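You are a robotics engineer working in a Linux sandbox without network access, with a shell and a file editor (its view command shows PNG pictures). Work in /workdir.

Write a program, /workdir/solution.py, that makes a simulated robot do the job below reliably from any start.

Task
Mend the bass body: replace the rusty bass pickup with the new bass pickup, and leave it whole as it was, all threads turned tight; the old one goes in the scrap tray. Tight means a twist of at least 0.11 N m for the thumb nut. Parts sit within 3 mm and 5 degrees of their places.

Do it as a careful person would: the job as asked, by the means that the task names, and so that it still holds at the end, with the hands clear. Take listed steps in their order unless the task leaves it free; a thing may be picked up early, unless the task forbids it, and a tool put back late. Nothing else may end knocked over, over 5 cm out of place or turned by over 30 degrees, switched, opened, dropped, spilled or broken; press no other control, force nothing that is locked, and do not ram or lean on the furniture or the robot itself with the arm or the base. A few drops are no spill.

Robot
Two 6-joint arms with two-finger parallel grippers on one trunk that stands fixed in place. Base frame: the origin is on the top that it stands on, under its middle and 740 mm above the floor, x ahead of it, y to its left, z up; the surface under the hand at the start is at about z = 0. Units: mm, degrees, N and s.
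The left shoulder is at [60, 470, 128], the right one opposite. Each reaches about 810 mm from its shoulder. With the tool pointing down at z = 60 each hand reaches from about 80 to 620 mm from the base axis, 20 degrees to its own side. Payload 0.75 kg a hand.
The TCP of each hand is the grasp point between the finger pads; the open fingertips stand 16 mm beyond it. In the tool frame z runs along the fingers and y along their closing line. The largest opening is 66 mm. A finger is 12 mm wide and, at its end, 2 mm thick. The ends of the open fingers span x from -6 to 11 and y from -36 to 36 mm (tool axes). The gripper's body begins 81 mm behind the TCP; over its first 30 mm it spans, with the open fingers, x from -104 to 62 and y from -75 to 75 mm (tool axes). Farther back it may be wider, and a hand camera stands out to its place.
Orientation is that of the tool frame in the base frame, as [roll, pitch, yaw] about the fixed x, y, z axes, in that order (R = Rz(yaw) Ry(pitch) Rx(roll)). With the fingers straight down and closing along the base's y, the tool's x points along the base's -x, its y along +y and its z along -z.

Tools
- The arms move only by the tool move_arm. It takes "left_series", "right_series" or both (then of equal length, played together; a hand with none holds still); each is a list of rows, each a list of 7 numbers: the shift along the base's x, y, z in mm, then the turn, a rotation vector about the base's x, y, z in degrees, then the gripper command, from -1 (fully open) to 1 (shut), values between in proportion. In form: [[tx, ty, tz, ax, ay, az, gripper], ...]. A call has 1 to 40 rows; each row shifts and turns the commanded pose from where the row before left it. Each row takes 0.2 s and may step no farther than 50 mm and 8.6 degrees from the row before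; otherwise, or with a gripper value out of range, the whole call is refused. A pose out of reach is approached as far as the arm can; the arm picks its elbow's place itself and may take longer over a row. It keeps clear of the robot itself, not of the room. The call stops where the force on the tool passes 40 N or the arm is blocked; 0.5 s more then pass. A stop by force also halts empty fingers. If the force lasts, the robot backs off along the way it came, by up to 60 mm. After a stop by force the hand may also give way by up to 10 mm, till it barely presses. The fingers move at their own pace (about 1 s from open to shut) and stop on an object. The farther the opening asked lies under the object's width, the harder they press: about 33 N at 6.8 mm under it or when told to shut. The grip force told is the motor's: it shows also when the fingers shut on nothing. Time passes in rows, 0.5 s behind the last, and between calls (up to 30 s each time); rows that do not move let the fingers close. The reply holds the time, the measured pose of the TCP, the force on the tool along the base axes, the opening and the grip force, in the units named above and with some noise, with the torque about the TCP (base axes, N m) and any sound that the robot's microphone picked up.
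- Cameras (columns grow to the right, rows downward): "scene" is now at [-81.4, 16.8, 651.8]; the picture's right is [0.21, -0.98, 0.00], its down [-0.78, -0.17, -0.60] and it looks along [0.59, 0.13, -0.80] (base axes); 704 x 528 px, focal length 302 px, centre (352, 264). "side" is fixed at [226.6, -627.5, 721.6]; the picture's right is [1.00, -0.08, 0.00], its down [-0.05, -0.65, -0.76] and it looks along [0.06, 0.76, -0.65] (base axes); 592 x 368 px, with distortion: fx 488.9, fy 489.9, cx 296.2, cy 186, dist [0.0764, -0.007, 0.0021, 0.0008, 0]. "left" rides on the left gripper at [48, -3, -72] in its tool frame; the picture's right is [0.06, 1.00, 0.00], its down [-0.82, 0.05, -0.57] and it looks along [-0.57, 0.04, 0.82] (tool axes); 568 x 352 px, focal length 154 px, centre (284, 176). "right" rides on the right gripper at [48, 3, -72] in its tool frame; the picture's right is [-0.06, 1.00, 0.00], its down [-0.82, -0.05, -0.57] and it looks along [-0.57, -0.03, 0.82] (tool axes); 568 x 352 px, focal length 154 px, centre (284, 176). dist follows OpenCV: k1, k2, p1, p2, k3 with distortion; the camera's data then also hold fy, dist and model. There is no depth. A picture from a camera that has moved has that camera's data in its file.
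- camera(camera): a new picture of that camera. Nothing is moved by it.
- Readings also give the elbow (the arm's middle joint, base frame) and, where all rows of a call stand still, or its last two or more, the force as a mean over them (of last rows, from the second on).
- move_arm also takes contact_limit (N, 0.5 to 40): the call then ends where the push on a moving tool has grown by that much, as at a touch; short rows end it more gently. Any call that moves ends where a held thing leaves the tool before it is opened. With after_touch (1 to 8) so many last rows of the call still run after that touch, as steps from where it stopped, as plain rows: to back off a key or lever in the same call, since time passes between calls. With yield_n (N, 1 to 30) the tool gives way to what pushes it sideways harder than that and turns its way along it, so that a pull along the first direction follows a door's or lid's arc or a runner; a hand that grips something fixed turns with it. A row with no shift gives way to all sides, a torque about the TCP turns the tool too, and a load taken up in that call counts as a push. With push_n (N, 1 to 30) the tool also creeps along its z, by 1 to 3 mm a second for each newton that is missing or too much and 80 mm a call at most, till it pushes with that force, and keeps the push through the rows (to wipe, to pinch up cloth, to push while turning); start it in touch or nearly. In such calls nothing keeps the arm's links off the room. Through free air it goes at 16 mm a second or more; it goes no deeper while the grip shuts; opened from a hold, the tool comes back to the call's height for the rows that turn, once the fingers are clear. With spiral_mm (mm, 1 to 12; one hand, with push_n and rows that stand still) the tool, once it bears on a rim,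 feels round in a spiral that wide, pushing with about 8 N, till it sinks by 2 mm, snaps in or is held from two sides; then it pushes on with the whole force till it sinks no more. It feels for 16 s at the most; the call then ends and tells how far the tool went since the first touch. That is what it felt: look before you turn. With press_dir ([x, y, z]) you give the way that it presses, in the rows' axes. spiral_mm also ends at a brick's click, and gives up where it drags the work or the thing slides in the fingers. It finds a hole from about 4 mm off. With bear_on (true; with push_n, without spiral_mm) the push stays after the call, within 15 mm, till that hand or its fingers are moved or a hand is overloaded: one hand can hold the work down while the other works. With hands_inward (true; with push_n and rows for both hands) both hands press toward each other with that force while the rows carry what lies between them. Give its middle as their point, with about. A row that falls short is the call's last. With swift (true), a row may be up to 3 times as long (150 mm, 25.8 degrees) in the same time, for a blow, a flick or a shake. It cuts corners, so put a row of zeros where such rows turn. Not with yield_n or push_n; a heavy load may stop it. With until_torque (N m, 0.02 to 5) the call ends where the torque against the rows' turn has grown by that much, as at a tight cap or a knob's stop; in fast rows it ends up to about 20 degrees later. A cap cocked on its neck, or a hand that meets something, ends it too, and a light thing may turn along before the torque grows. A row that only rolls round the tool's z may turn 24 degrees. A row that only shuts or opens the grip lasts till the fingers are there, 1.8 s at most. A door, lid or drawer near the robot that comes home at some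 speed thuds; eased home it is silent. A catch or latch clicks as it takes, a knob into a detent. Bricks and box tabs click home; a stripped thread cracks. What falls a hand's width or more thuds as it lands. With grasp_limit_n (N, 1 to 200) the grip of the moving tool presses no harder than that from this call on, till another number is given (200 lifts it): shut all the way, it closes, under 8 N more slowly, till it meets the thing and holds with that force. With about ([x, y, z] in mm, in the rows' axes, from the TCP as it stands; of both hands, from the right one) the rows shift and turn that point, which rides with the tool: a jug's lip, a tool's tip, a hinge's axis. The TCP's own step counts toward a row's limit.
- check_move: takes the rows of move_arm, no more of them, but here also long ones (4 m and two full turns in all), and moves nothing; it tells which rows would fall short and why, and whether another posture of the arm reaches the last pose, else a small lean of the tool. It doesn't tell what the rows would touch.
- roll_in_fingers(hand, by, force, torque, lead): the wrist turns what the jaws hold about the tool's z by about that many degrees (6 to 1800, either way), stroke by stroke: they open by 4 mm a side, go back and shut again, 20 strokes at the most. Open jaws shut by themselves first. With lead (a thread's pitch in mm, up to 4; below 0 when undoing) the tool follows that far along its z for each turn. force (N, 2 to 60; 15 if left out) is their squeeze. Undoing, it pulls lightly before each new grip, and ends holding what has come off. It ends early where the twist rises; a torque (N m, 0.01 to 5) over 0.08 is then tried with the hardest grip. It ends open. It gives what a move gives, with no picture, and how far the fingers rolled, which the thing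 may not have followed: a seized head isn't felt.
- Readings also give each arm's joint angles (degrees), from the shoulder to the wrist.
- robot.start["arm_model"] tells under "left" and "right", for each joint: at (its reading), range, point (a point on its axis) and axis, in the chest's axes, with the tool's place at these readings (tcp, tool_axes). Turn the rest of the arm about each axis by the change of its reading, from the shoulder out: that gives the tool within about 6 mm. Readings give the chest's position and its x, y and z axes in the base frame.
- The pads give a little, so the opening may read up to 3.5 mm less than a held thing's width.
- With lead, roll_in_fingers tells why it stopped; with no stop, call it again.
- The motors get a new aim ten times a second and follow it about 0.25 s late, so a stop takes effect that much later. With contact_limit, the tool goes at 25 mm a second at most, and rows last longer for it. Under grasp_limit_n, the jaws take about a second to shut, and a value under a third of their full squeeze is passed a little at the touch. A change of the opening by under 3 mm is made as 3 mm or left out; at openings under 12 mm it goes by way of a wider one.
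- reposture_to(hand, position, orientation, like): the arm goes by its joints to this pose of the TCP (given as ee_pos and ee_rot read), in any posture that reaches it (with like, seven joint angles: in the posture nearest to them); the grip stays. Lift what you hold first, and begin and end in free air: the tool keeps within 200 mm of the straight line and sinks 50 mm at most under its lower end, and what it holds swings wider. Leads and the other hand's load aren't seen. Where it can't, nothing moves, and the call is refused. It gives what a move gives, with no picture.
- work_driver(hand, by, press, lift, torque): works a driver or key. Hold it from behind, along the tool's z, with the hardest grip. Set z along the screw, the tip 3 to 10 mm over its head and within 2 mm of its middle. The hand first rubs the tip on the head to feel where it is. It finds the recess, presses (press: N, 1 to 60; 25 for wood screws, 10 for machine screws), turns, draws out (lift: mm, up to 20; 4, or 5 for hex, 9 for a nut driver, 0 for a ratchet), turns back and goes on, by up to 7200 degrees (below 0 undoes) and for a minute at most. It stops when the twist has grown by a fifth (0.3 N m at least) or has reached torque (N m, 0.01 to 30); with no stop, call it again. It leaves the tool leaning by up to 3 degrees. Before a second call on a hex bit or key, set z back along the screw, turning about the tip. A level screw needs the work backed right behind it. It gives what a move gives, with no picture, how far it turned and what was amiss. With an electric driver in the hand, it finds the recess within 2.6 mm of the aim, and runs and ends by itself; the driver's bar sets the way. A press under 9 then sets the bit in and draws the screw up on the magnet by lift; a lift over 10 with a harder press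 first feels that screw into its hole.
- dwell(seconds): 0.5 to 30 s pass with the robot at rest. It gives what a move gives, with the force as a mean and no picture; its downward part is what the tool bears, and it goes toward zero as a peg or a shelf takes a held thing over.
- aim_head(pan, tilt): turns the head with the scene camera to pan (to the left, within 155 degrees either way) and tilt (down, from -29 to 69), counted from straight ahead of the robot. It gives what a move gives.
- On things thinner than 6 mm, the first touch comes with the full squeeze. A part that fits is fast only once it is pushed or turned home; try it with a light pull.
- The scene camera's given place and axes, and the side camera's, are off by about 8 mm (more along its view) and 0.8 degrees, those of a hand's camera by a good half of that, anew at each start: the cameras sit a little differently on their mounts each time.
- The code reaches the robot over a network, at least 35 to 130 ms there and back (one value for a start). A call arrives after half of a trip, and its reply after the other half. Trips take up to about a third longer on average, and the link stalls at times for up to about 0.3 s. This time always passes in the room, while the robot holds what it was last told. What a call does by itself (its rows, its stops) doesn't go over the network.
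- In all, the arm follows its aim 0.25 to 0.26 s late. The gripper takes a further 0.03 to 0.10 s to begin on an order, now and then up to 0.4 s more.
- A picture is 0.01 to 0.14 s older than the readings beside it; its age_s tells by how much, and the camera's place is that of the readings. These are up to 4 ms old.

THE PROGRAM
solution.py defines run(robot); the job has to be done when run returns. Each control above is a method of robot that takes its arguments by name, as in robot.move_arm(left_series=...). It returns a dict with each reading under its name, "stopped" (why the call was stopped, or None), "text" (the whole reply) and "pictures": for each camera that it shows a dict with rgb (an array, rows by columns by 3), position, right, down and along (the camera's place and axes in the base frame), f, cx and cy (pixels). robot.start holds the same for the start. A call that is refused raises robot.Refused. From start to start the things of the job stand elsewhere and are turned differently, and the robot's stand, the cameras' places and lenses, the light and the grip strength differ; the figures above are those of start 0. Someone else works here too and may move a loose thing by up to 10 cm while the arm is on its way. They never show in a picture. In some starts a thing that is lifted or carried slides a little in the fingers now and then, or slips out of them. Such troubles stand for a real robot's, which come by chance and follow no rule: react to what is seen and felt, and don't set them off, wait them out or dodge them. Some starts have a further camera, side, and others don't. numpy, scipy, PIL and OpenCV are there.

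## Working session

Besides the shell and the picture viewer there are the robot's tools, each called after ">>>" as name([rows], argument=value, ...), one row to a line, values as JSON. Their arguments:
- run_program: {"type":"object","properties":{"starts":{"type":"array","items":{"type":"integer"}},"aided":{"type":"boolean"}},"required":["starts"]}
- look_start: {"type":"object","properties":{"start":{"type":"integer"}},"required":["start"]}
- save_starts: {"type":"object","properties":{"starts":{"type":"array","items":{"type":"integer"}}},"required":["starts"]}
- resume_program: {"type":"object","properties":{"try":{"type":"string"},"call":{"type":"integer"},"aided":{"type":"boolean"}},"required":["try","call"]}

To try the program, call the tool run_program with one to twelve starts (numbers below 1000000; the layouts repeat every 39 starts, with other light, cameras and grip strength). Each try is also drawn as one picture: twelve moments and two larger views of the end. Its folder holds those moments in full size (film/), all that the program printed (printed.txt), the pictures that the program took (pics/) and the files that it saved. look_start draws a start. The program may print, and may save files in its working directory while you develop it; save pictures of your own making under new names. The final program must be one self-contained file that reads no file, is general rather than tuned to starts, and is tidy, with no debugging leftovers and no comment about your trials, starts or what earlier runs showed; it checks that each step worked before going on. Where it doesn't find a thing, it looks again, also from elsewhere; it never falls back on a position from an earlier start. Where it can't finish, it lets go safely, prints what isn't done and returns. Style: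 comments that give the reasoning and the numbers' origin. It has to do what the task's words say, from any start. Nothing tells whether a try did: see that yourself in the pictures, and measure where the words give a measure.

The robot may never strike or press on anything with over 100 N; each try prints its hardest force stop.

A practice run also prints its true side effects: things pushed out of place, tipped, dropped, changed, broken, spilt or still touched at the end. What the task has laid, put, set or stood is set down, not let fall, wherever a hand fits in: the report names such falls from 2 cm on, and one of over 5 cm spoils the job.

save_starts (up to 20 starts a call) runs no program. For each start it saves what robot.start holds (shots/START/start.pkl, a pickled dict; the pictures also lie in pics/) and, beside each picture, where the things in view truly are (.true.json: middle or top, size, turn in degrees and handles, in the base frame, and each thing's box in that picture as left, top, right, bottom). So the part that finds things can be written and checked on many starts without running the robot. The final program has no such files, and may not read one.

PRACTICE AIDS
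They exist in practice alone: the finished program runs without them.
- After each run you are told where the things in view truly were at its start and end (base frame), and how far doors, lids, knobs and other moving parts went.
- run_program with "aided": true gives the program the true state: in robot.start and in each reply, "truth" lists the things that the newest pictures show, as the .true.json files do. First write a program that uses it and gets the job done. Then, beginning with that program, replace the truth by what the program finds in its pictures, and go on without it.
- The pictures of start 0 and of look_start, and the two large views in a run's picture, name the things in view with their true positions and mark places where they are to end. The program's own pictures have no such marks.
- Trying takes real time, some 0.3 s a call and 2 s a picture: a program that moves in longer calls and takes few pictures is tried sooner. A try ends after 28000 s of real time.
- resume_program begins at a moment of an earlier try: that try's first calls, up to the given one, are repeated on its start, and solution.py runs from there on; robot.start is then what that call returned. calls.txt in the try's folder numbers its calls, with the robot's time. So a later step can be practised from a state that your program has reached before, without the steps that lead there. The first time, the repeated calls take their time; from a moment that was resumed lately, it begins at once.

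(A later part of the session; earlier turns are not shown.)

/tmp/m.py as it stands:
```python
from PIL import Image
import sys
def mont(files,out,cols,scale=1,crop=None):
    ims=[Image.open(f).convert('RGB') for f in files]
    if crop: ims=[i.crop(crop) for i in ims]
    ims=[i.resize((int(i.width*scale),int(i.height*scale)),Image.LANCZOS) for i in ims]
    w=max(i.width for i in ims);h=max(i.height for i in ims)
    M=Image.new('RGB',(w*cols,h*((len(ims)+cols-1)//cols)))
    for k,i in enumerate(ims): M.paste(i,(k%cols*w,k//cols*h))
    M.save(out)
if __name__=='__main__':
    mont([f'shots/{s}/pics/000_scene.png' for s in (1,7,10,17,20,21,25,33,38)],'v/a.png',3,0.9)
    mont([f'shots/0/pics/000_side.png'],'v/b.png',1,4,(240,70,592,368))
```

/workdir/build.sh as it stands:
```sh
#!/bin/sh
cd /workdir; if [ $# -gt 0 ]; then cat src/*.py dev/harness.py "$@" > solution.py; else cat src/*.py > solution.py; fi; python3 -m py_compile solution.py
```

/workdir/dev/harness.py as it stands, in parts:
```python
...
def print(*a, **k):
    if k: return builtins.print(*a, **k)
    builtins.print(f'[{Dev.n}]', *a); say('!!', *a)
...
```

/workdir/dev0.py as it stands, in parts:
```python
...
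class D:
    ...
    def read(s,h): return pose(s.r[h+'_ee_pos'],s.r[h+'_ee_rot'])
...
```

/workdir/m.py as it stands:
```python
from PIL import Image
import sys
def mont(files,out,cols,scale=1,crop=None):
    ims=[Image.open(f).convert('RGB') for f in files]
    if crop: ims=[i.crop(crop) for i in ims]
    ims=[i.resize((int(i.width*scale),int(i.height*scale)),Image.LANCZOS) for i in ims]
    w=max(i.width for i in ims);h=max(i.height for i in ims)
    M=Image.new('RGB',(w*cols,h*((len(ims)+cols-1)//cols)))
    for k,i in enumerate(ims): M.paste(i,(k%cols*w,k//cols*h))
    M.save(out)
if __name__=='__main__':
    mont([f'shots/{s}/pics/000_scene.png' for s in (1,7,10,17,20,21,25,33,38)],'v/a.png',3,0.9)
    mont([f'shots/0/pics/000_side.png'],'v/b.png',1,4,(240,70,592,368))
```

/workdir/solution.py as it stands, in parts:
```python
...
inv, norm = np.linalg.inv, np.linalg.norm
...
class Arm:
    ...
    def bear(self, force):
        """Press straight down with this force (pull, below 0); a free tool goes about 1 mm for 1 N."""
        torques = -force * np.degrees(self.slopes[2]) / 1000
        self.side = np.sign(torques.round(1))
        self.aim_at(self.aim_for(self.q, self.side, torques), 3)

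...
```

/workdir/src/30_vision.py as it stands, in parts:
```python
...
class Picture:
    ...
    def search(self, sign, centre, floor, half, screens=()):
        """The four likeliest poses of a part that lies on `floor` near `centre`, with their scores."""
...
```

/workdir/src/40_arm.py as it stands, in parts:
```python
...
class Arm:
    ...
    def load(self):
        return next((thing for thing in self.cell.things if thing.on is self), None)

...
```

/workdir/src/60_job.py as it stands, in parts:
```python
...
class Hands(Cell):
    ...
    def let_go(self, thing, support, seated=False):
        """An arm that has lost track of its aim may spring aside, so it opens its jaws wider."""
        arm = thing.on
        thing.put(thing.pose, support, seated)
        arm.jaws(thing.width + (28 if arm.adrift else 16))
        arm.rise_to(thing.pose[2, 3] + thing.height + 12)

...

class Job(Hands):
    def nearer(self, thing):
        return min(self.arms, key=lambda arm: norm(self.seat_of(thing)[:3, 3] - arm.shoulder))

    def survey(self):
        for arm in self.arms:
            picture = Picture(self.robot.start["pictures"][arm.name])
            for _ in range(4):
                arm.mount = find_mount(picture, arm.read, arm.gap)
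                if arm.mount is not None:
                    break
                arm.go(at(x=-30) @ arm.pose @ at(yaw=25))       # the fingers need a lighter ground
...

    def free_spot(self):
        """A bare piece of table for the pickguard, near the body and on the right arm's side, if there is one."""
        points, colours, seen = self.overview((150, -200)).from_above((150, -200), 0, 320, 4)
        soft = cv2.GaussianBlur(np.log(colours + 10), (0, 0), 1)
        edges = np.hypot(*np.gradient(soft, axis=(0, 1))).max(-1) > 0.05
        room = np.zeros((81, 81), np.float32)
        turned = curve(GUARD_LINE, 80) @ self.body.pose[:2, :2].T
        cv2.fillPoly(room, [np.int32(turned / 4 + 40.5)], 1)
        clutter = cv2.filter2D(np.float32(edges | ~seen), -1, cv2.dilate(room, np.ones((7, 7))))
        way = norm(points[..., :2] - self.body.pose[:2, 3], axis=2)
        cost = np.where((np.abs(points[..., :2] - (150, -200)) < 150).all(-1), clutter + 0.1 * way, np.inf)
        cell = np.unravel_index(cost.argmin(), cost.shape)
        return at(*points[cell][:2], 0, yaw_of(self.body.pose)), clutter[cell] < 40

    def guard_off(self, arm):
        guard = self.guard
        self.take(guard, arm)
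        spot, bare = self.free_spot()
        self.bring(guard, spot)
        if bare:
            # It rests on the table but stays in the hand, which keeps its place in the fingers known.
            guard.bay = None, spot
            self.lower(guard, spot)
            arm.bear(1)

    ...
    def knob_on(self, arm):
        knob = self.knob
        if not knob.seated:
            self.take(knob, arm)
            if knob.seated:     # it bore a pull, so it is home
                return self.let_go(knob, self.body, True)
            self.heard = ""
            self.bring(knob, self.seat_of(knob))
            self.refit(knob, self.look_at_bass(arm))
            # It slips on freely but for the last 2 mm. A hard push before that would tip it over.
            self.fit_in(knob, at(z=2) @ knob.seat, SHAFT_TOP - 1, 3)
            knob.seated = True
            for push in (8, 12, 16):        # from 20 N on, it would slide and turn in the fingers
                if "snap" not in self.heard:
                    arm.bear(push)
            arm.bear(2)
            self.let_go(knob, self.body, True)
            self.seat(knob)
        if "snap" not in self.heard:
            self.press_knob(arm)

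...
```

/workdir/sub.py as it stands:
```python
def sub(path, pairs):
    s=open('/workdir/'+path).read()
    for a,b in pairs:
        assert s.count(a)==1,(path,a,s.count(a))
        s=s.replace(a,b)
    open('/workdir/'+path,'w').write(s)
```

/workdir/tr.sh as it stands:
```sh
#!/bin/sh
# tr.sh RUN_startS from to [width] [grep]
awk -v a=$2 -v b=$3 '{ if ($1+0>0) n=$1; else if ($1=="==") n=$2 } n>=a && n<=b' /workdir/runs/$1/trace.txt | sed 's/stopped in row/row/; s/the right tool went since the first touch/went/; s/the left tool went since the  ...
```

```bash
cd /workdir; cat dev/drop.py; for d in runs/02[4-9]_* runs/03[0-9]_*; do [ -f $d/trace.txt ] && grep -B3 -H 'slipped out of the fingers; trying' $d/trace.txt | grep -v '^--' | grep -v 'look\|refit\|!!' | sed 's/runs.//; s/.trace.txt//' | tail -2 | cut -c1-170 | grep -v '^034\|^035\|^038\|^039'; done
```

```text
import random
DROP_STEPS, DROP_P = (4, 5), 0.9
plan = {}
def hook(job, control, a):
    if control != 'move_arm': return None
    if Dev.n < 3: plan.clear()
    name = 'left' if 'left_series' in a else 'right'; arm = job.arms[name == 'right']; t = arm.load
    step = 10 - len(job.to_do); st = [f.name for f in traceback.extract_stack()]
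    if not t or t.seated or 'bring' not in st or step not in DROP_STEPS: return None
    if step not in plan: plan[step] = random.choice(['rise', 'go', 'go']) if random.random() < DROP_P else None
    if plan[step] != ('rise' if 'rise_to' in st else 'go'):
        if plan[step] == 'rise': plan[step] = 'go'
        else: return None
    plan[step] = None
    rows = a[name + '_series']; k = random.randint(max(1, len(rows) // 2 if 'rise_to' in st else 1), max(1, len(rows) - 2))
    o = 1 - 2 * (t.width + 10) / 66
    _call(job, control, **{name + '_series': rows[:k]}); Dev.n += 1
    r = dict(_call(job, control, **{name + '_series': [[0] * 6 + [o]] * 5 + [[0] * 6 + [1]] * 6}))
    r['stopped'] = 'the held thing left the tool'; print('DROP', t.name, 'at', fm((inv(job.body.pose) @ t.pose)[:3, 3], 0))
    return r
024_start0-305   cand scrap tray [144 279 0 158] [328 223 0 165]
024_start0-306 L bring.go *[-185.3 311.4 69.6|0.2 -0.4 -111.3] F[0 1 -1] M0.01 g0.0 stopped in row 17 (left hand): the held thing left the tool!
031_start10-642 L tighten.roll *[77.1 85.2 42.5|-0.8 1.2 -157.8] F[6 -5 0] M0.17 g12.4 
031_start10-643 L tighten.roll *[78.4 84.4 42.7|-1.1 1.3 -162.8] F[9 -8 1] M-0.06 g10.2 
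033_start23-315 L take.jaws [-126.2 284.4 14.4|-1.5 -0.1 13.7] F[1 0 1] M-0.05 g33.3 
033_start23-316 L rise_to.go *[-125.3 285.1 36.5|-1.1 -0.2 14.1] F[-1 1 -0] M0.0 g0.0 stopped in row 9 (left hand): the held thing left the tool!
036_start32-363 R rise_to.go *[-243.2 -127.0 86.9|0.0 1.1 -0.8] F[-1 1 -3] M0.01 g11.3 
036_start32-365 R bring.go *[-235.2 -117.7 93.3|-0.2 0.0 -0.6] F[-1 -3 -1] M0.0 g0.0 heard: thud
036_start33-273 L rise_to.go *[-0.3 40.8 82.7|0.2 -0.3 -0.3] F[1 -2 -3] M-0.01 g33.3 
036_start33-275 L bring.go *[-66.8 138.3 88.6|0.2 -0.2 -63.1] F[0 1 -1] M-0.02 g0.0 
036_start34-368 R rise_to.go *[-241.5 -132.2 84.7|0.1 0.4 -0.2] F[-0 -0 -3] M-0.01 g11.2 
036_start34-370 R bring.go *[-158.0 -48.5 86.7|-0.2 -0.4 -0.2] F[0 0 -1] M0.0 g0.0 
036_start35-345 R rise_to.go *[-246.1 -133.0 88.1|-0.4 -0.8 0.0] F[-0 -0 -3] M-0.01 g11.2 
036_start35-347 R bring.go *[-141.5 -29.7 87.8|-0.5 -1.1 -0.2] F[-0 -0 -0] M0.0 g0.0 
036_start36-299 L take.jaws [0.8 40.1 44.8|-0.1 0.3 0.1] F[-0 -0 1] M0.01 g33.2 the right upper arm leant on something, up to 17 N
036_start36-301 L rise_to.go *[-0.5 39.6 69.4|0.1 -0.3 0.0] F[2 -2 -0] M-0.03 g0.0 the right upper arm leant on something, up to 17 N
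036_start37-370 R rise_to.go *[-229.1 -134.3 87.7|0.1 0.2 0.1] F[-1 -0 -4] M0.01 g11.3 
036_start37-372 R bring.go *[-153.3 -47.3 89.7|0.0 -0.7 0.2] F[-1 -2 -1] M0.0 g0.0 
036_start38-296 L rise_to.go *[1.8 40.3 84.3|0.0 -0.2 0.0] F[4 -8 -0] M-0.02 g33.3 
036_start38-298 L bring.go *[18.5 170.5 87.4|-0.1 0.2 -11.6] F[2 -3 -1] M-0.02 g0.0 
037_start25-260 R free_spot.overview *[1.2 -0.1 40.0|0.0 0.0 0.0] F[2 4 1] M0.0 g11.3 
037_start25-262 R rise_to.go *[0.8 -1.4 66.1|0.4 0.3 0.0] F[-1 -2 0] M-0.01 g0.0 stopped in row 7 (right hand): the held thing left the tool!
```

```bash
cd /workdir && ls runs/041_start55/pics | grep png | tr '\n' ' ' | cut -c750-1250; python3 -c "
from m import mont
import glob
a=[f'runs/041_start50/pics/{n}_left.png' for n in (318,325,328)]
fs=sorted(glob.glob('runs/041_start55/pics/*_left.png')); b=[f for f in fs if 325<=int(f.split('/')[-1][:3])<=395][:12]
print(b); mont(a+b,'v/a.png',4,0.6)"
```

```text
e.png 338_scene.png 340_left.png 342_left.png 344_left.png 346_left.png 353_left.png 355_left.png 357_left.png 359_left.png 363_left.png 366_left.png 378_left.png 382_right.png 386_right.png 398_right.png 400_right.png 402_right.png 404_right.png 415_right.png 417_right.png 433_right.png 435_right.png 450_right.png 452_right.png 454_right.png 464_right.png 466_right.png 477_right.png 479_right.png 490_right.png 492_right.png 501_right.png 503_right.png 513_right.png 515_right.png 532_left.png 534
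['runs/041_start55/pics/332_left.png', 'runs/041_start55/pics/340_left.png', 'runs/041_start55/pics/342_left.png', 'runs/041_start55/pics/344_left.png', 'runs/041_start55/pics/346_left.png', 'runs/041_start55/pics/353_left.png', 'runs/041_start55/pics/355_left.png', 'runs/041_start55/pics/357_left.png', 'runs/041_start55/pics/359_left.png', 'runs/041_start55/pics/363_left.png', 'runs/041_start55/pics/366_left.png', 'runs/041_start55/pics/378_left.png']
```

View /workdir/v/a.png

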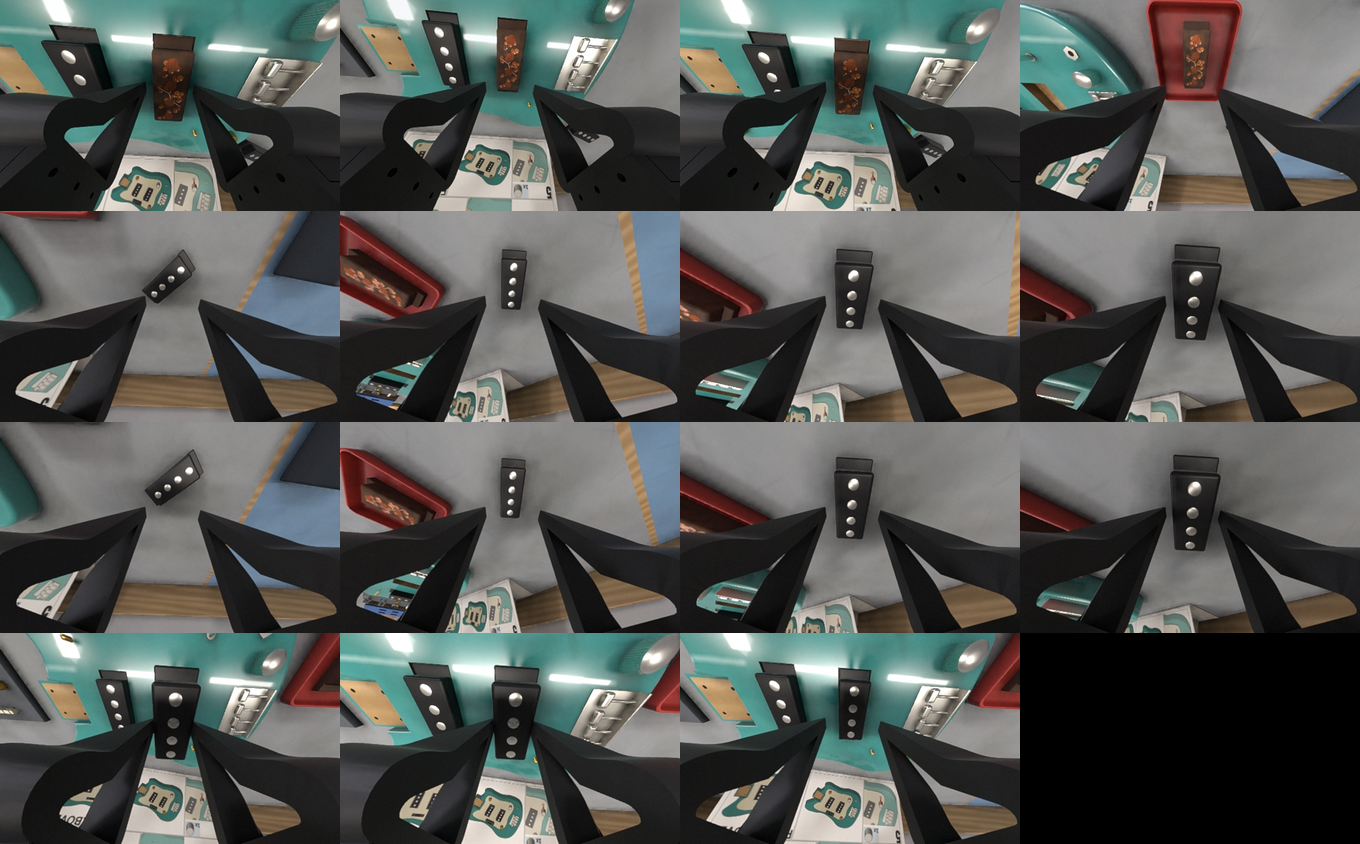

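```bash
cd /workdir && for d in runs/0*; do [ -f $d/trace.txt ] && c=$(grep -c 'leant\|rammed\|struck\|bumped' $d/trace.txt) && echo "$d $c $(grep -o 'the [a-z ]* \(leant\|rammed\|struck\|bumped\)[^|]*' $d/trace.txt | sort | uniq -c | sort -rn | head -2 | tr '\n' ' ')"; done; grep -n 'leant' runs/036_start36/trace.txt | sed -n '1,3p;$p' | cut -c1-200; ./tr.sh 036_start36 268 290 170 | grep -v 'look\|refit'
```

```text
runs/036_start36 56      39 the right upper arm leant on something, up to 17 N      17 the right upper arm leant on something, up to 16 N 
300:285 R bring.go *[-235.5 -301.4 94.4|-1.5 -2.7 -3.1] F[13 16 2] M-0.44 g12.1 the right upper arm leant on something, up to 16 N
302:286 L travel.go [20.3 20.7 129.8|-1.2 2.1 0.0] F[5 -8 1] M0.0 g32.9 the right upper arm leant on something, up to 16 N
303:287 R places_to_look.overview *[-235.3 -301.8 93.8|-1.6 -2.6 -3.2] F[12 16 4] M-0.42 g12.4 the right upper arm leant on something, up to 17 N
410:360 R bring.go *[-113.5 -5.1 79.8|0.3 0.9 1.0] F[-3 -5 -2] M-0.01 g11.2 the right upper arm leant on something, up to 16 N
268 R rise_to.go *[-0.7 1.2 80.7|0.4 0.3 -0.2] F[1 1 -3] g11.2 
269 R rise_to.go *[-1.0 0.0 82.1|0.4 0.4 0.0] F[5 5 -1] g11.2 
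!! DROP pickguard at -244 -135 88
271 R bring.go *[-243.7 -135.3 88.1|-0.1 -0.1 0.3] F[1 4 1] g0.0 heard: thud
!! the pickguard slipped out of the fingers; trying again
272 R back_off.jaws [-178.3 -138.8 90.4|-0.2 -0.2 90.5] F[1 4 0] g31.9 
273 R travel.go [-230.6 -135.9 97.0|-1.2 0.0 0.3] F[1 2 -0] g27.0 
274   cand pickguard [99 -167 0 0]
275 R travel.go [-175.5 -138.5 84.5|0.5 0.9 90.2] F[-1 -2 0] g27.0 
277 R descend.go [-178.5 -141.4 29.4|0.0 0.0 90.8] F[1 -0 2] g27.0 
279 R descend.go [-176.3 -140.6 8.4|0.4 -0.1 90.1] F[-0 -1 2] g27.0 
281 R take.jaws [-176.6 -141.2 7.0|0.5 0.2 90.0] F[-1 -2 1] g11.2 
282 R free_spot.overview *[-242.8 -137.4 2.5|0.4 0.1 0.3] F[-2 -2 1] g11.2 
284 R rise_to.go *[-241.9 -135.2 87.0|0.3 -0.3 -0.1] F[0 1 -3] g11.2 
285 R bring.go *[-235.5 -301.4 94.4|-1.5 -2.7 -3.1] F[13 16 2] M-0.44 g12.1 the right upper arm leant on something, up to 16 N
== 285 (4, scrap
286 L travel.go [20.3 20.7 129.8|-1.2 2.1 0.0] F[5 -8 1] g32.9 the right upper arm leant on something, up to 16 N
288   cand scrap tray [365 271 0 120] [513 -61 0 172] [-79 643 0 0]
289 L travel.go [32.4 305.2 97.8|-0.1 0.2 0.8] F[3 -2 0] g32.9 the right upper arm leant on something, up to 17 N
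290   cand scrap tray [378 268 0 120]
290   cand rusty pickup
```

```bash
cd /workdir && python3 - <<'E'
import glob,re
for d in sorted(glob.glob('runs/03[1-9]_start*')):
    try: tr=open(d+'/trace.txt').read().split('\n')
    except: continue
    i=[k for k,l in enumerate(tr) if l.startswith('==') and 'guard_off' in l]; j=[k for k,l in enumerate(tr) if l.startswith('==') and 'scrap' in l]
    if not i or not j: continue
    seg=tr[i[0]:j[0]]
    last=[l for l in seg if re.match(r'\d+ R ',l)][-1]
    m=re.search(r'\[(\S+) (\S+) (\S+)\|',last)
    print(d[5:],f"({float(m[1]):.0f},{float(m[2]):.0f},{float(m[3]):.0f})",'x%d'%sum('free_spot' in l for l in seg),end='; ')
E
echo; grep -h 'start 5[0-9]\|start' /dev/null; python3 - <<'E'
import json,glob
for s in range(39):
    T=json.load(open(glob.glob(f'/workdir/shots/{s}/pics/000_scene*.true.json')[0]))
    T=T if isinstance(T,list) else T.get('things',T)
    print(s,[(t['name'][:12],[int(v) for v in (t.get('centre') or t.get('middle') or t.get('top'))[:2]]) for t in T if (lambda c: c[0]<230 and -420<c[1]<60)(t.get('centre') or t.get('middle') or t.get('top')) and t['name'] not in('bushing nut',)],end='; ')
E
```

```text
031_start10 (-246,-143,0) x1; 031_start12 (-246,-145,-0) x1; 031_start13 (-230,-145,0) x1; 031_start14 (-243,-138,1) x1; 031_start4 (-249,-148,-0) x1; 031_start6 (-249,-151,-0) x1; 031_start8 (-230,-138,0) x1; 031_start9 (-235,-140,7) x1; 033_start15 (-229,-140,86) x1; 033_start16 (-254,-134,0) x1; 033_start17 (-239,-145,-1) x1; 033_start18 (-240,-148,-0) x1; 033_start19 (-240,-131,0) x1; 033_start20 (-253,-133,-0) x1; 033_start21 (-241,-128,0) x1; 033_start22 (-243,-132,-0) x1; 033_start23 (-242,-130,-1) x1; 033_start24 (-246,-144,0) x1; 034_start26 (-239,-140,1) x1; 034_start28 (-220,-139,6) x1; 034_start29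 (-237,-132,1) x1; 034_start30 (-247,-209,88) x2; 034_start31 (-223,-33,82) x2; 036_start32 (-242,-130,-2) x2; 036_start33 (-243,-126,0) x1; 036_start34 (-243,-130,-0) x2; 036_start35 (-248,-138,0) x1; 036_start36 (-236,-301,94) x2; 036_start37 (-231,-134,0) x2; 036_start38 (-238,-145,0) x1; 037_start25 (-238,-267,0) x2; 037_start26 (-239,-143,1) x1; 037_start27 (-255,-138,-0) x1; 037_start28 (-223,-138,6) x1; 037_start29 (-234,-130,0) x1; 037_start30 (-240,-125,-1) x1; 037_start31 (-253,-136,0) x1; 038_start1 (-240,-153,0) x1; 038_start2 (-232,-138,-0) x1; 038_start3 (-250,-206,88) x2; 038_start33 (-241,-196,83) x2; 038_start38 (-238,-146,-1) x1; 038_start5 (-246,-135,-0) x1; 038_start7 (-232,-202,88) x2; 039_start1 (-241,-154,0) x1; 039_start12 (-249,-150,-0) x1; 039_start16 (-257,-139,1) x1; 039_start2 (-227,-135,-1) x2; 039_start7 (-232,-139,0) x1; 039_start9 (-233,-145,0) x1; 
0 []; 1 []; 2 []; 3 []; 4 []; 5 []; 6 []; 7 []; 8 []; 9 []; 10 []; 11 []; 12 []; 13 []; 14 []; 15 []; 16 []; 17 []; 18 []; 19 []; 20 []; 21 []; 22 []; 23 []; 24 []; 25 []; 26 []; 27 []; 28 []; 29 []; 30 []; 31 []; 32 []; 33 []; 34 []; 35 []; 36 []; 37 []; 38 []; 
```

```bash
cd /workdir && python3 - <<'E'
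from sub import sub
sub('src/60_job.py',[
('''class Job(Hands):
    def nearer''','''class Job(Hands):
    guard_spot = None

    def nearer'''),
('''    def free_spot(self):
        """A bare piece of table for the pickguard, near the body and on the right arm's side, if there is one."""''',
'''    def free_spot(self, arm):
        """The barest piece of table for the pickguard, between the body and the arm, and whether it is bare."""'''),
('''        cost = np.where((np.abs(points[..., :2] - (150, -200)) < 150).all(-1), clutter + 0.1 * way, np.inf)
''','''        # The pickguard spans 140 mm from its middle, and the arm stands out 90 from its shoulder.
        allowed = norm(points[..., :2] - arm.shoulder[:2], axis=2) > 230
        allowed &= (np.abs(points[..., :2] - (150, -200)) < 150).all(-1)
        cost = np.where(allowed, clutter + 0.1 * way, np.inf)
'''),
('''        spot, bare = self.free_spot()
''','''        # The spot is chosen only once, since a pickguard that has slipped would itself look like clutter.
        spot, bare = self.guard_spot = self.guard_spot or self.free_spot(arm)
'''),
('''            arm.bear(2)
            self.let_go(knob, self.body, True)''','''            arm.bear(0)     # a hand that still presses sinks as it opens, and may spin the knob
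            self.let_go(knob, self.body, True)'''),
])
E
sed -i 's/^DROP_STEPS, DROP_P = .*/DROP_STEPS, DROP_P = (3,), 1.0/' dev/drop.py && ./build.sh dev/drop.py && python3 -c "import ast;ast.parse(open('solution.py').read())"
```

```text
(no output)
```

>>> run_program(starts=[36,25,29,22,3,33], aided=true)

```text
start 36: the program ran to its end; ended at 1182 s after 641 calls; force stops 0; side effects: none; picture: runs/042_start36/film.png
truly, at the start (base frame, mm): bass pickguard middle [326.0, -40.0, 49.0], turned -90.0 degrees; bass pickup middle [335.0, -70.0, 42.0], turned -90.0 degrees; bass pickup middle [213.0, 263.0, 14.0], turned 167.0 degrees; thumb nut middle [403.0, 51.0, 48.0], turned -90.0 degrees; thumb nut middle [263.0, -107.0, 48.0], turned -90.0 degrees; volume knob middle [253.0, 43.0, 53.0], turned -90.0 degrees; rusty bass pickup middle [335.0, 10.0, 42.0], turned -90.0 degrees; scrap tray top [366.0, 273.0, 4.0], turned 120.0 degrees; bass body middle [336.0, -22.0, 27.0], turned -90.0 degrees; scrap tray middle [366.0, 273.0, 12.0], turned 120.0 degrees; bushing nut middle [275.0, -275.0, 20.0], turned -90.0 degrees; bushing nut middle [225.0, -275.0, 20.0], turned -90.0 degrees; string retainer middle [321.0, -275.0, 14.0], turned -180.0 degrees; parts board middle [295.0, -305.0, 10.0], turned -90.0 degrees; string nut middle [365.0, -305.0, 18.0], turned 0.0 degrees; bushing nut middle [275.0, -330.0, 20.0], turned -90.0 degrees
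truly, at the end (base frame, mm): bass pickguard middle [324.0, -38.0, 49.0], turned -89.0 degrees; bass pickup middle [334.0, -69.0, 42.0], turned -89.0 degrees; bass pickup middle [332.0, 11.0, 42.0], turned -89.0 degrees; thumb nut middle [399.0, 54.0, 48.0], turned -55.0 degrees; thumb nut middle [262.0, -107.0, 48.0], turned -33.0 degrees; volume knob middle [249.0, 43.0, 53.0], turned -89.0 degrees; rusty bass pickup middle [361.0, 276.0, 18.0], turned -60.0 degrees; scrap tray top [366.0, 273.0, 4.0], turned 120.0 degrees; bushing nut middle [225.0, -275.0, 20.0], turned -90.0 degrees; bushing nut middle [275.0, -275.0, 20.0], turned -90.0 degrees; bushing nut middle [225.0, -330.0, 20.0], turned -90.0 degrees; bushing nut middle [275.0, -330.0, 20.0], turned -90.0 degrees; string retainer middle [321.0, -275.0, 14.0], turned -180.0 degrees; parts board middle [295.0, -305.0, 10.0], turned -90.0 degrees; truss rod cover middle [321.0, -328.0, 17.0], turned -90.0 degrees; string nut middle [365.0, -305.0, 18.0], turned 0.0 degrees
[279] DROP pickguard at -89 -52 86
[280] the pickguard slipped out of the fingers; trying again
[480] thumb nut tightened with 0.26 N m
[593] thumb nut tightened with 0.28 N m
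[637] The bass has its new pickup and is whole again.

start 25: the program ran to its end; ended at 772 s after 408 calls; force stops 0; side effects: none; picture: runs/042_start25/film.png
truly, at the start (base frame, mm): bass pickguard middle [326.0, 10.0, 49.0], turned -90.0 degrees; bass pickup middle [335.0, -20.0, 42.0], turned -90.0 degrees; bass pickup middle [365.0, 475.0, 14.0], turned -165.0 degrees; thumb nut middle [403.0, 101.0, 48.0], turned -90.0 degrees; thumb nut middle [263.0, -57.0, 48.0], turned -90.0 degrees; volume knob middle [253.0, 93.0, 53.0], turned -90.0 degrees; rusty bass pickup middle [335.0, 60.0, 42.0], turned -90.0 degrees; scrap tray top [194.0, 332.0, 4.0], turned 107.0 degrees; machine head middle [222.0, -528.0, 27.0], turned -180.0 degrees; bass neck leaflet middle [619.0, -590.0, 139.0], turned -90.0 degrees; truss rod cover middle [321.0, -278.0, 17.0], turned -90.0 degrees; scrap tray middle [194.0, 332.0, 12.0], turned 107.0 degrees; string nut middle [365.0, -255.0, 18.0], turned 0.0 degrees; bushing nut middle [275.0, -280.0, 20.0], turned -90.0 degrees; parts board middle [295.0, -255.0, 10.0], turned -90.0 degrees; bushing nut middle [225.0, -280.0, 20.0], turned -90.0 degrees
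truly, at the end (base frame, mm): bass pickguard middle [88.0, -258.0, 9.0], turned -89.0 degrees; bass pickup middle [335.0, -22.0, 42.0], turned -89.0 degrees; bass pickup middle [334.0, 59.0, 42.0], turned -90.0 degrees; thumb nut middle [405.0, 155.0, 46.0], turned -143.0 degrees; thumb nut middle [426.0, -119.0, 46.0], turned 115.0 degrees; volume knob middle [275.0, 157.0, 50.0], turned -90.0 degrees; rusty bass pickup middle [189.0, 339.0, 18.0], turned -73.0 degrees; scrap tray top [194.0, 332.0, 4.0], turned 107.0 degrees; bushing nut middle [275.0, -280.0, 20.0], turned -90.0 degrees; bushing nut middle [225.0, -280.0, 20.0], turned -90.0 degrees; bushing nut middle [275.0, -225.0, 20.0], turned -90.0 degrees; bushing nut middle [225.0, -225.0, 20.0], turned -90.0 degrees; truss rod cover middle [321.0, -278.0, 17.0], turned -90.0 degrees; parts board middle [295.0, -255.0, 10.0], turned -90.0 degrees; string retainer middle [321.0, -225.0, 14.0], turned -180.0 degrees; scrap tray middle [194.0, 332.0, 12.0], turned 107.0 degrees
[279] DROP pickguard at -55 -60 82
[280] the pickguard slipped out of the fingers; trying again
[320] the rusty pickup slipped out of the fingers; trying again
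[376] the right arm doesn't reach [402.  16.  86.]; trying again
[379] the right arm doesn't reach [402.  16.  86.]; trying again
[382] the right arm doesn't reach [402.  16.  86.]; trying again
[385] the right arm doesn't reach [402.  16.  86.]; trying again
[388] the right arm doesn't reach [402.  15.  86.]; trying again
[391] the right arm doesn't reach [402.  15.  86.]; trying again
[394] the right arm doesn't reach [402.  15.  86.]; trying again
[397] the right arm doesn't reach [402.  15.  86.]; trying again
[397] Stopped: it went amiss eight times. Not done: put the pickguard back; screw a thumb nut tight; screw a thumb nut tight; press the volume knob on

start 29: the program ran to its end; ended at 1178 s after 654 calls; force stops 0; side effects: none; picture: runs/042_start29/film.png
truly, at the start (base frame, mm): bass pickguard middle [326.0, -40.0, 49.0], turned -90.0 degrees; bass pickup middle [335.0, -70.0, 42.0], turned -90.0 degrees; bass pickup middle [291.0, 420.0, 14.0], turned -43.0 degrees; thumb nut middle [403.0, 51.0, 48.0], turned -90.0 degrees; thumb nut middle [263.0, -107.0, 48.0], turned -90.0 degrees; volume knob middle [253.0, 43.0, 53.0], turned -90.0 degrees; rusty bass pickup middle [335.0, 10.0, 42.0], turned -90.0 degrees; scrap tray top [308.0, 269.0, 4.0], turned -174.0 degrees; bass body middle [336.0, -23.0, 27.0], turned -90.0 degrees; bass body leaflet middle [593.0, -12.0, 139.0], turned -92.0 degrees; scrap tray middle [308.0, 269.0, 12.0], turned -174.0 degrees; string retainer middle [321.0, -275.0, 14.0], turned 180.0 degrees; bushing nut middle [275.0, -275.0, 20.0], turned -90.0 degrees; bushing nut middle [225.0, -275.0, 20.0], turned -90.0 degrees; string nut middle [365.0, -305.0, 18.0], turned 0.0 degrees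; shipping label middle [280.0, 620.0, 75.0], turned -90.0 degrees
truly, at the end (base frame, mm): bass pickguard middle [316.0, -52.0, 49.0], turned -88.0 degrees; bass pickup middle [327.0, -82.0, 42.0], turned -88.0 degrees; bass pickup middle [324.0, -2.0, 42.0], turned -88.0 degrees; thumb nut middle [391.0, 41.0, 48.0], turned -49.0 degrees; thumb nut middle [256.0, -121.0, 48.0], turned -42.0 degrees; volume knob middle [241.0, 28.0, 53.0], turned -89.0 degrees; rusty bass pickup middle [304.0, 274.0, 18.0], turned -174.0 degrees; scrap tray top [308.0, 269.0, 4.0], turned -174.0 degrees; bushing nut middle [275.0, -275.0, 20.0], turned -90.0 degrees; bushing nut middle [225.0, -275.0, 20.0], turned -90.0 degrees; bushing nut middle [275.0, -330.0, 20.0], turned -90.0 degrees; bushing nut middle [225.0, -330.0, 20.0], turned -90.0 degrees; string retainer middle [321.0, -275.0, 14.0], turned 180.0 degrees; scrap tray middle [308.0, 269.0, 12.0], turned -174.0 degrees; truss rod cover middle [321.0, -329.0, 17.0], turned -90.0 degrees; parts board middle [295.0, -305.0, 10.0], turned -90.0 degrees
[274] DROP pickguard at -140 -72 87
[275] the pickguard slipped out of the fingers; trying again
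[493] thumb nut tightened with 0.27 N m
[607] thumb nut tightened with 0.26 N m
[650] The bass has its new pickup and is whole again.

start 22: the program ran to its end; ended at 1242 s after 650 calls; force stops 0; side effects: none; picture: runs/042_start22/film.png
truly, at the start (base frame, mm): bass pickguard middle [326.0, -40.0, 49.0], turned -90.0 degrees; bass pickup middle [335.0, -70.0, 42.0], turned -90.0 degrees; bass pickup middle [483.0, 333.0, 14.0], turned 129.0 degrees; thumb nut middle [403.0, 51.0, 48.0], turned -90.0 degrees; thumb nut middle [263.0, -107.0, 48.0], turned -90.0 degrees; volume knob middle [253.0, 43.0, 53.0], turned -90.0 degrees; rusty bass pickup middle [335.0, 10.0, 42.0], turned -90.0 degrees; scrap tray top [156.0, 279.0, 4.0], turned 115.0 degrees; bass body middle [336.0, -23.0, 27.0], turned -90.0 degrees; bushing nut middle [275.0, -275.0, 20.0], turned -90.0 degrees; string retainer middle [321.0, -275.0, 14.0], turned 180.0 degrees; bushing nut middle [225.0, -275.0, 20.0], turned -90.0 degrees; scrap tray middle [156.0, 279.0, 12.0], turned 115.0 degrees; parts board middle [295.0, -305.0, 10.0], turned -90.0 degrees; string nut middle [365.0, -305.0, 18.0], turned 0.0 degrees; bass body leaflet middle [582.0, 56.0, 139.0], turned -93.0 degrees
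truly, at the end (base frame, mm): bass pickguard middle [323.0, -45.0, 49.0], turned -89.0 degrees; bass pickup middle [332.0, -76.0, 42.0], turned -89.0 degrees; bass pickup middle [331.0, 4.0, 42.0], turned 91.0 degrees; thumb nut middle [398.0, 46.0, 48.0], turned -59.0 degrees; thumb nut middle [261.0, -114.0, 48.0], turned -36.0 degrees; volume knob middle [248.0, 35.0, 53.0], turned -89.0 degrees; rusty bass pickup middle [154.0, 283.0, 18.0], turned -65.0 degrees; scrap tray top [156.0, 279.0, 4.0], turned 115.0 degrees; bushing nut middle [275.0, -275.0, 20.0], turned -90.0 degrees; bushing nut middle [225.0, -275.0, 20.0], turned -90.0 degrees; bushing nut middle [275.0, -330.0, 20.0], turned -90.0 degrees; bushing nut middle [225.0, -330.0, 20.0], turned -90.0 degrees; string retainer middle [321.0, -275.0, 14.0], turned 180.0 degrees; parts board middle [295.0, -305.0, 10.0], turned -90.0 degrees; truss rod cover middle [321.0, -329.0, 17.0], turned -90.0 degrees; scrap tray middle [156.0, 279.0, 12.0], turned 115.0 degrees
[274] DROP pickguard at -138 -76 90
[275] the pickguard slipped out of the fingers; trying again
[400] the thumb nut didn't go in; trying again
[490] thumb nut tightened with 0.24 N m
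[607] thumb nut tightened with 0.27 N m
[646] The bass has its new pickup and is whole again.

start 3: the program ran to its end; ended at 1310 s after 700 calls; force stops 0; side effects: none; picture: runs/042_start3/film.png
truly, at the start (base frame, mm): bass pickguard middle [326.0, -40.0, 49.0], turned -90.0 degrees; bass pickup middle [335.0, -70.0, 42.0], turned -90.0 degrees; bass pickup middle [223.0, 424.0, 14.0], turned 162.0 degrees; thumb nut middle [403.0, 51.0, 48.0], turned -90.0 degrees; thumb nut middle [263.0, -107.0, 48.0], turned -90.0 degrees; volume knob middle [253.0, 43.0, 53.0], turned -90.0 degrees; rusty bass pickup middle [335.0, 10.0, 42.0], turned -90.0 degrees; scrap tray top [355.0, 260.0, 4.0], turned -101.0 degrees; bass body middle [336.0, -23.0, 27.0], turned -90.0 degrees; scrap tray middle [355.0, 260.0, 12.0], turned -101.0 degrees; shipping label middle [280.0, 620.0, 75.0], turned -90.0 degrees; bushing nut middle [275.0, -275.0, 20.0], turned -90.0 degrees; label feeder middle [306.0, 620.0, 38.0], turned -90.0 degrees; string retainer middle [321.0, -275.0, 14.0], turned 180.0 degrees; bass body leaflet middle [606.0, -59.0, 139.0], turned -99.0 degrees; bushing nut middle [225.0, -275.0, 20.0], turned -90.0 degrees
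truly, at the end (base frame, mm): bass pickguard middle [322.0, -43.0, 49.0], turned -89.0 degrees; bass pickup middle [333.0, -72.0, 42.0], turned -89.0 degrees; bass pickup middle [332.0, 8.0, 42.0], turned -89.0 degrees; thumb nut middle [399.0, 50.0, 48.0], turned -14.0 degrees; thumb nut middle [261.0, -110.0, 48.0], turned -36.0 degrees; volume knob middle [249.0, 39.0, 53.0], turned -91.0 degrees; rusty bass pickup middle [352.0, 262.0, 18.0], turned -101.0 degrees; scrap tray top [355.0, 259.0, 4.0], turned -101.0 degrees; bushing nut middle [275.0, -275.0, 20.0], turned -90.0 degrees; bushing nut middle [225.0, -275.0, 20.0], turned -90.0 degrees; bushing nut middle [275.0, -330.0, 20.0], turned -90.0 degrees; bushing nut middle [225.0, -330.0, 20.0], turned -90.0 degrees; string retainer middle [321.0, -275.0, 14.0], turned 180.0 degrees; truss rod cover middle [321.0, -329.0, 17.0], turned -90.0 degrees; parts board middle [295.0, -305.0, 10.0], turned -90.0 degrees; string nut middle [365.0, -305.0, 18.0], turned 0.0 degrees
[266] DROP pickguard at 1 0 70
[267] the pickguard slipped out of the fingers; trying again
[370] the new pickup doesn't sit in its place; trying again
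[398] the new pickup doesn't sit in its place; trying again
[549] thumb nut tightened with 0.28 N m
[656] thumb nut tightened with 0.25 N m
[696] The bass has its new pickup and is whole again.

start 33: the program ran to its end; ended at 1133 s after 583 calls; force stops 0; side effects: none; picture: runs/042_start33/film.png
truly, at the start (base frame, mm): bass pickguard middle [326.0, -40.0, 49.0], turned -90.0 degrees; bass pickup middle [335.0, -70.0, 42.0], turned -90.0 degrees; bass pickup middle [348.0, 282.0, 14.0], turned -39.0 degrees; thumb nut middle [403.0, 51.0, 48.0], turned -90.0 degrees; thumb nut middle [263.0, -107.0, 48.0], turned -90.0 degrees; volume knob middle [253.0, 43.0, 53.0], turned -90.0 degrees; rusty bass pickup middle [335.0, 10.0, 42.0], turned -90.0 degrees; scrap tray top [169.0, 255.0, 4.0], turned -66.0 degrees; bass body middle [336.0, -22.0, 27.0], turned -90.0 degrees; string retainer middle [321.0, -275.0, 14.0], turned -180.0 degrees; bushing nut middle [275.0, -275.0, 20.0], turned -90.0 degrees; bass body leaflet middle [610.0, -114.0, 139.0], turned -95.0 degrees; bushing nut middle [225.0, -275.0, 20.0], turned -90.0 degrees; string nut middle [365.0, -305.0, 18.0], turned 0.0 degrees; parts board middle [295.0, -305.0, 10.0], turned -90.0 degrees; truss rod cover middle [321.0, -328.0, 17.0], turned -90.0 degrees
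truly, at the end (base frame, mm): bass pickguard middle [323.0, -45.0, 49.0], turned -89.0 degrees; bass pickup middle [334.0, -74.0, 42.0], turned -90.0 degrees; bass pickup middle [332.0, 6.0, 42.0], turned -89.0 degrees; thumb nut middle [400.0, 48.0, 48.0], turned -60.0 degrees; thumb nut middle [263.0, -112.0, 48.0], turned -40.0 degrees; volume knob middle [250.0, 38.0, 53.0], turned -89.0 degrees; rusty bass pickup middle [168.0, 257.0, 18.0], turned -66.0 degrees; scrap tray top [169.0, 255.0, 4.0], turned -66.0 degrees; bushing nut middle [225.0, -275.0, 20.0], turned -90.0 degrees; bushing nut middle [275.0, -275.0, 20.0], turned -90.0 degrees; bushing nut middle [225.0, -330.0, 20.0], turned -90.0 degrees; bushing nut middle [275.0, -330.0, 20.0], turned -90.0 degrees; string retainer middle [321.0, -275.0, 14.0], turned -180.0 degrees; parts board middle [295.0, -305.0, 10.0], turned -90.0 degrees; truss rod cover middle [321.0, -328.0, 17.0], turned -90.0 degrees; string nut middle [365.0, -305.0, 18.0], turned 0.0 degrees
[252] DROP pickguard at 1 2 74
[253] the pickguard slipped out of the fingers; trying again
[445] thumb nut tightened with 0.28 N m
[553] thumb nut tightened with 0.28 N m
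[578] The bass has its new pickup and is whole again.
```

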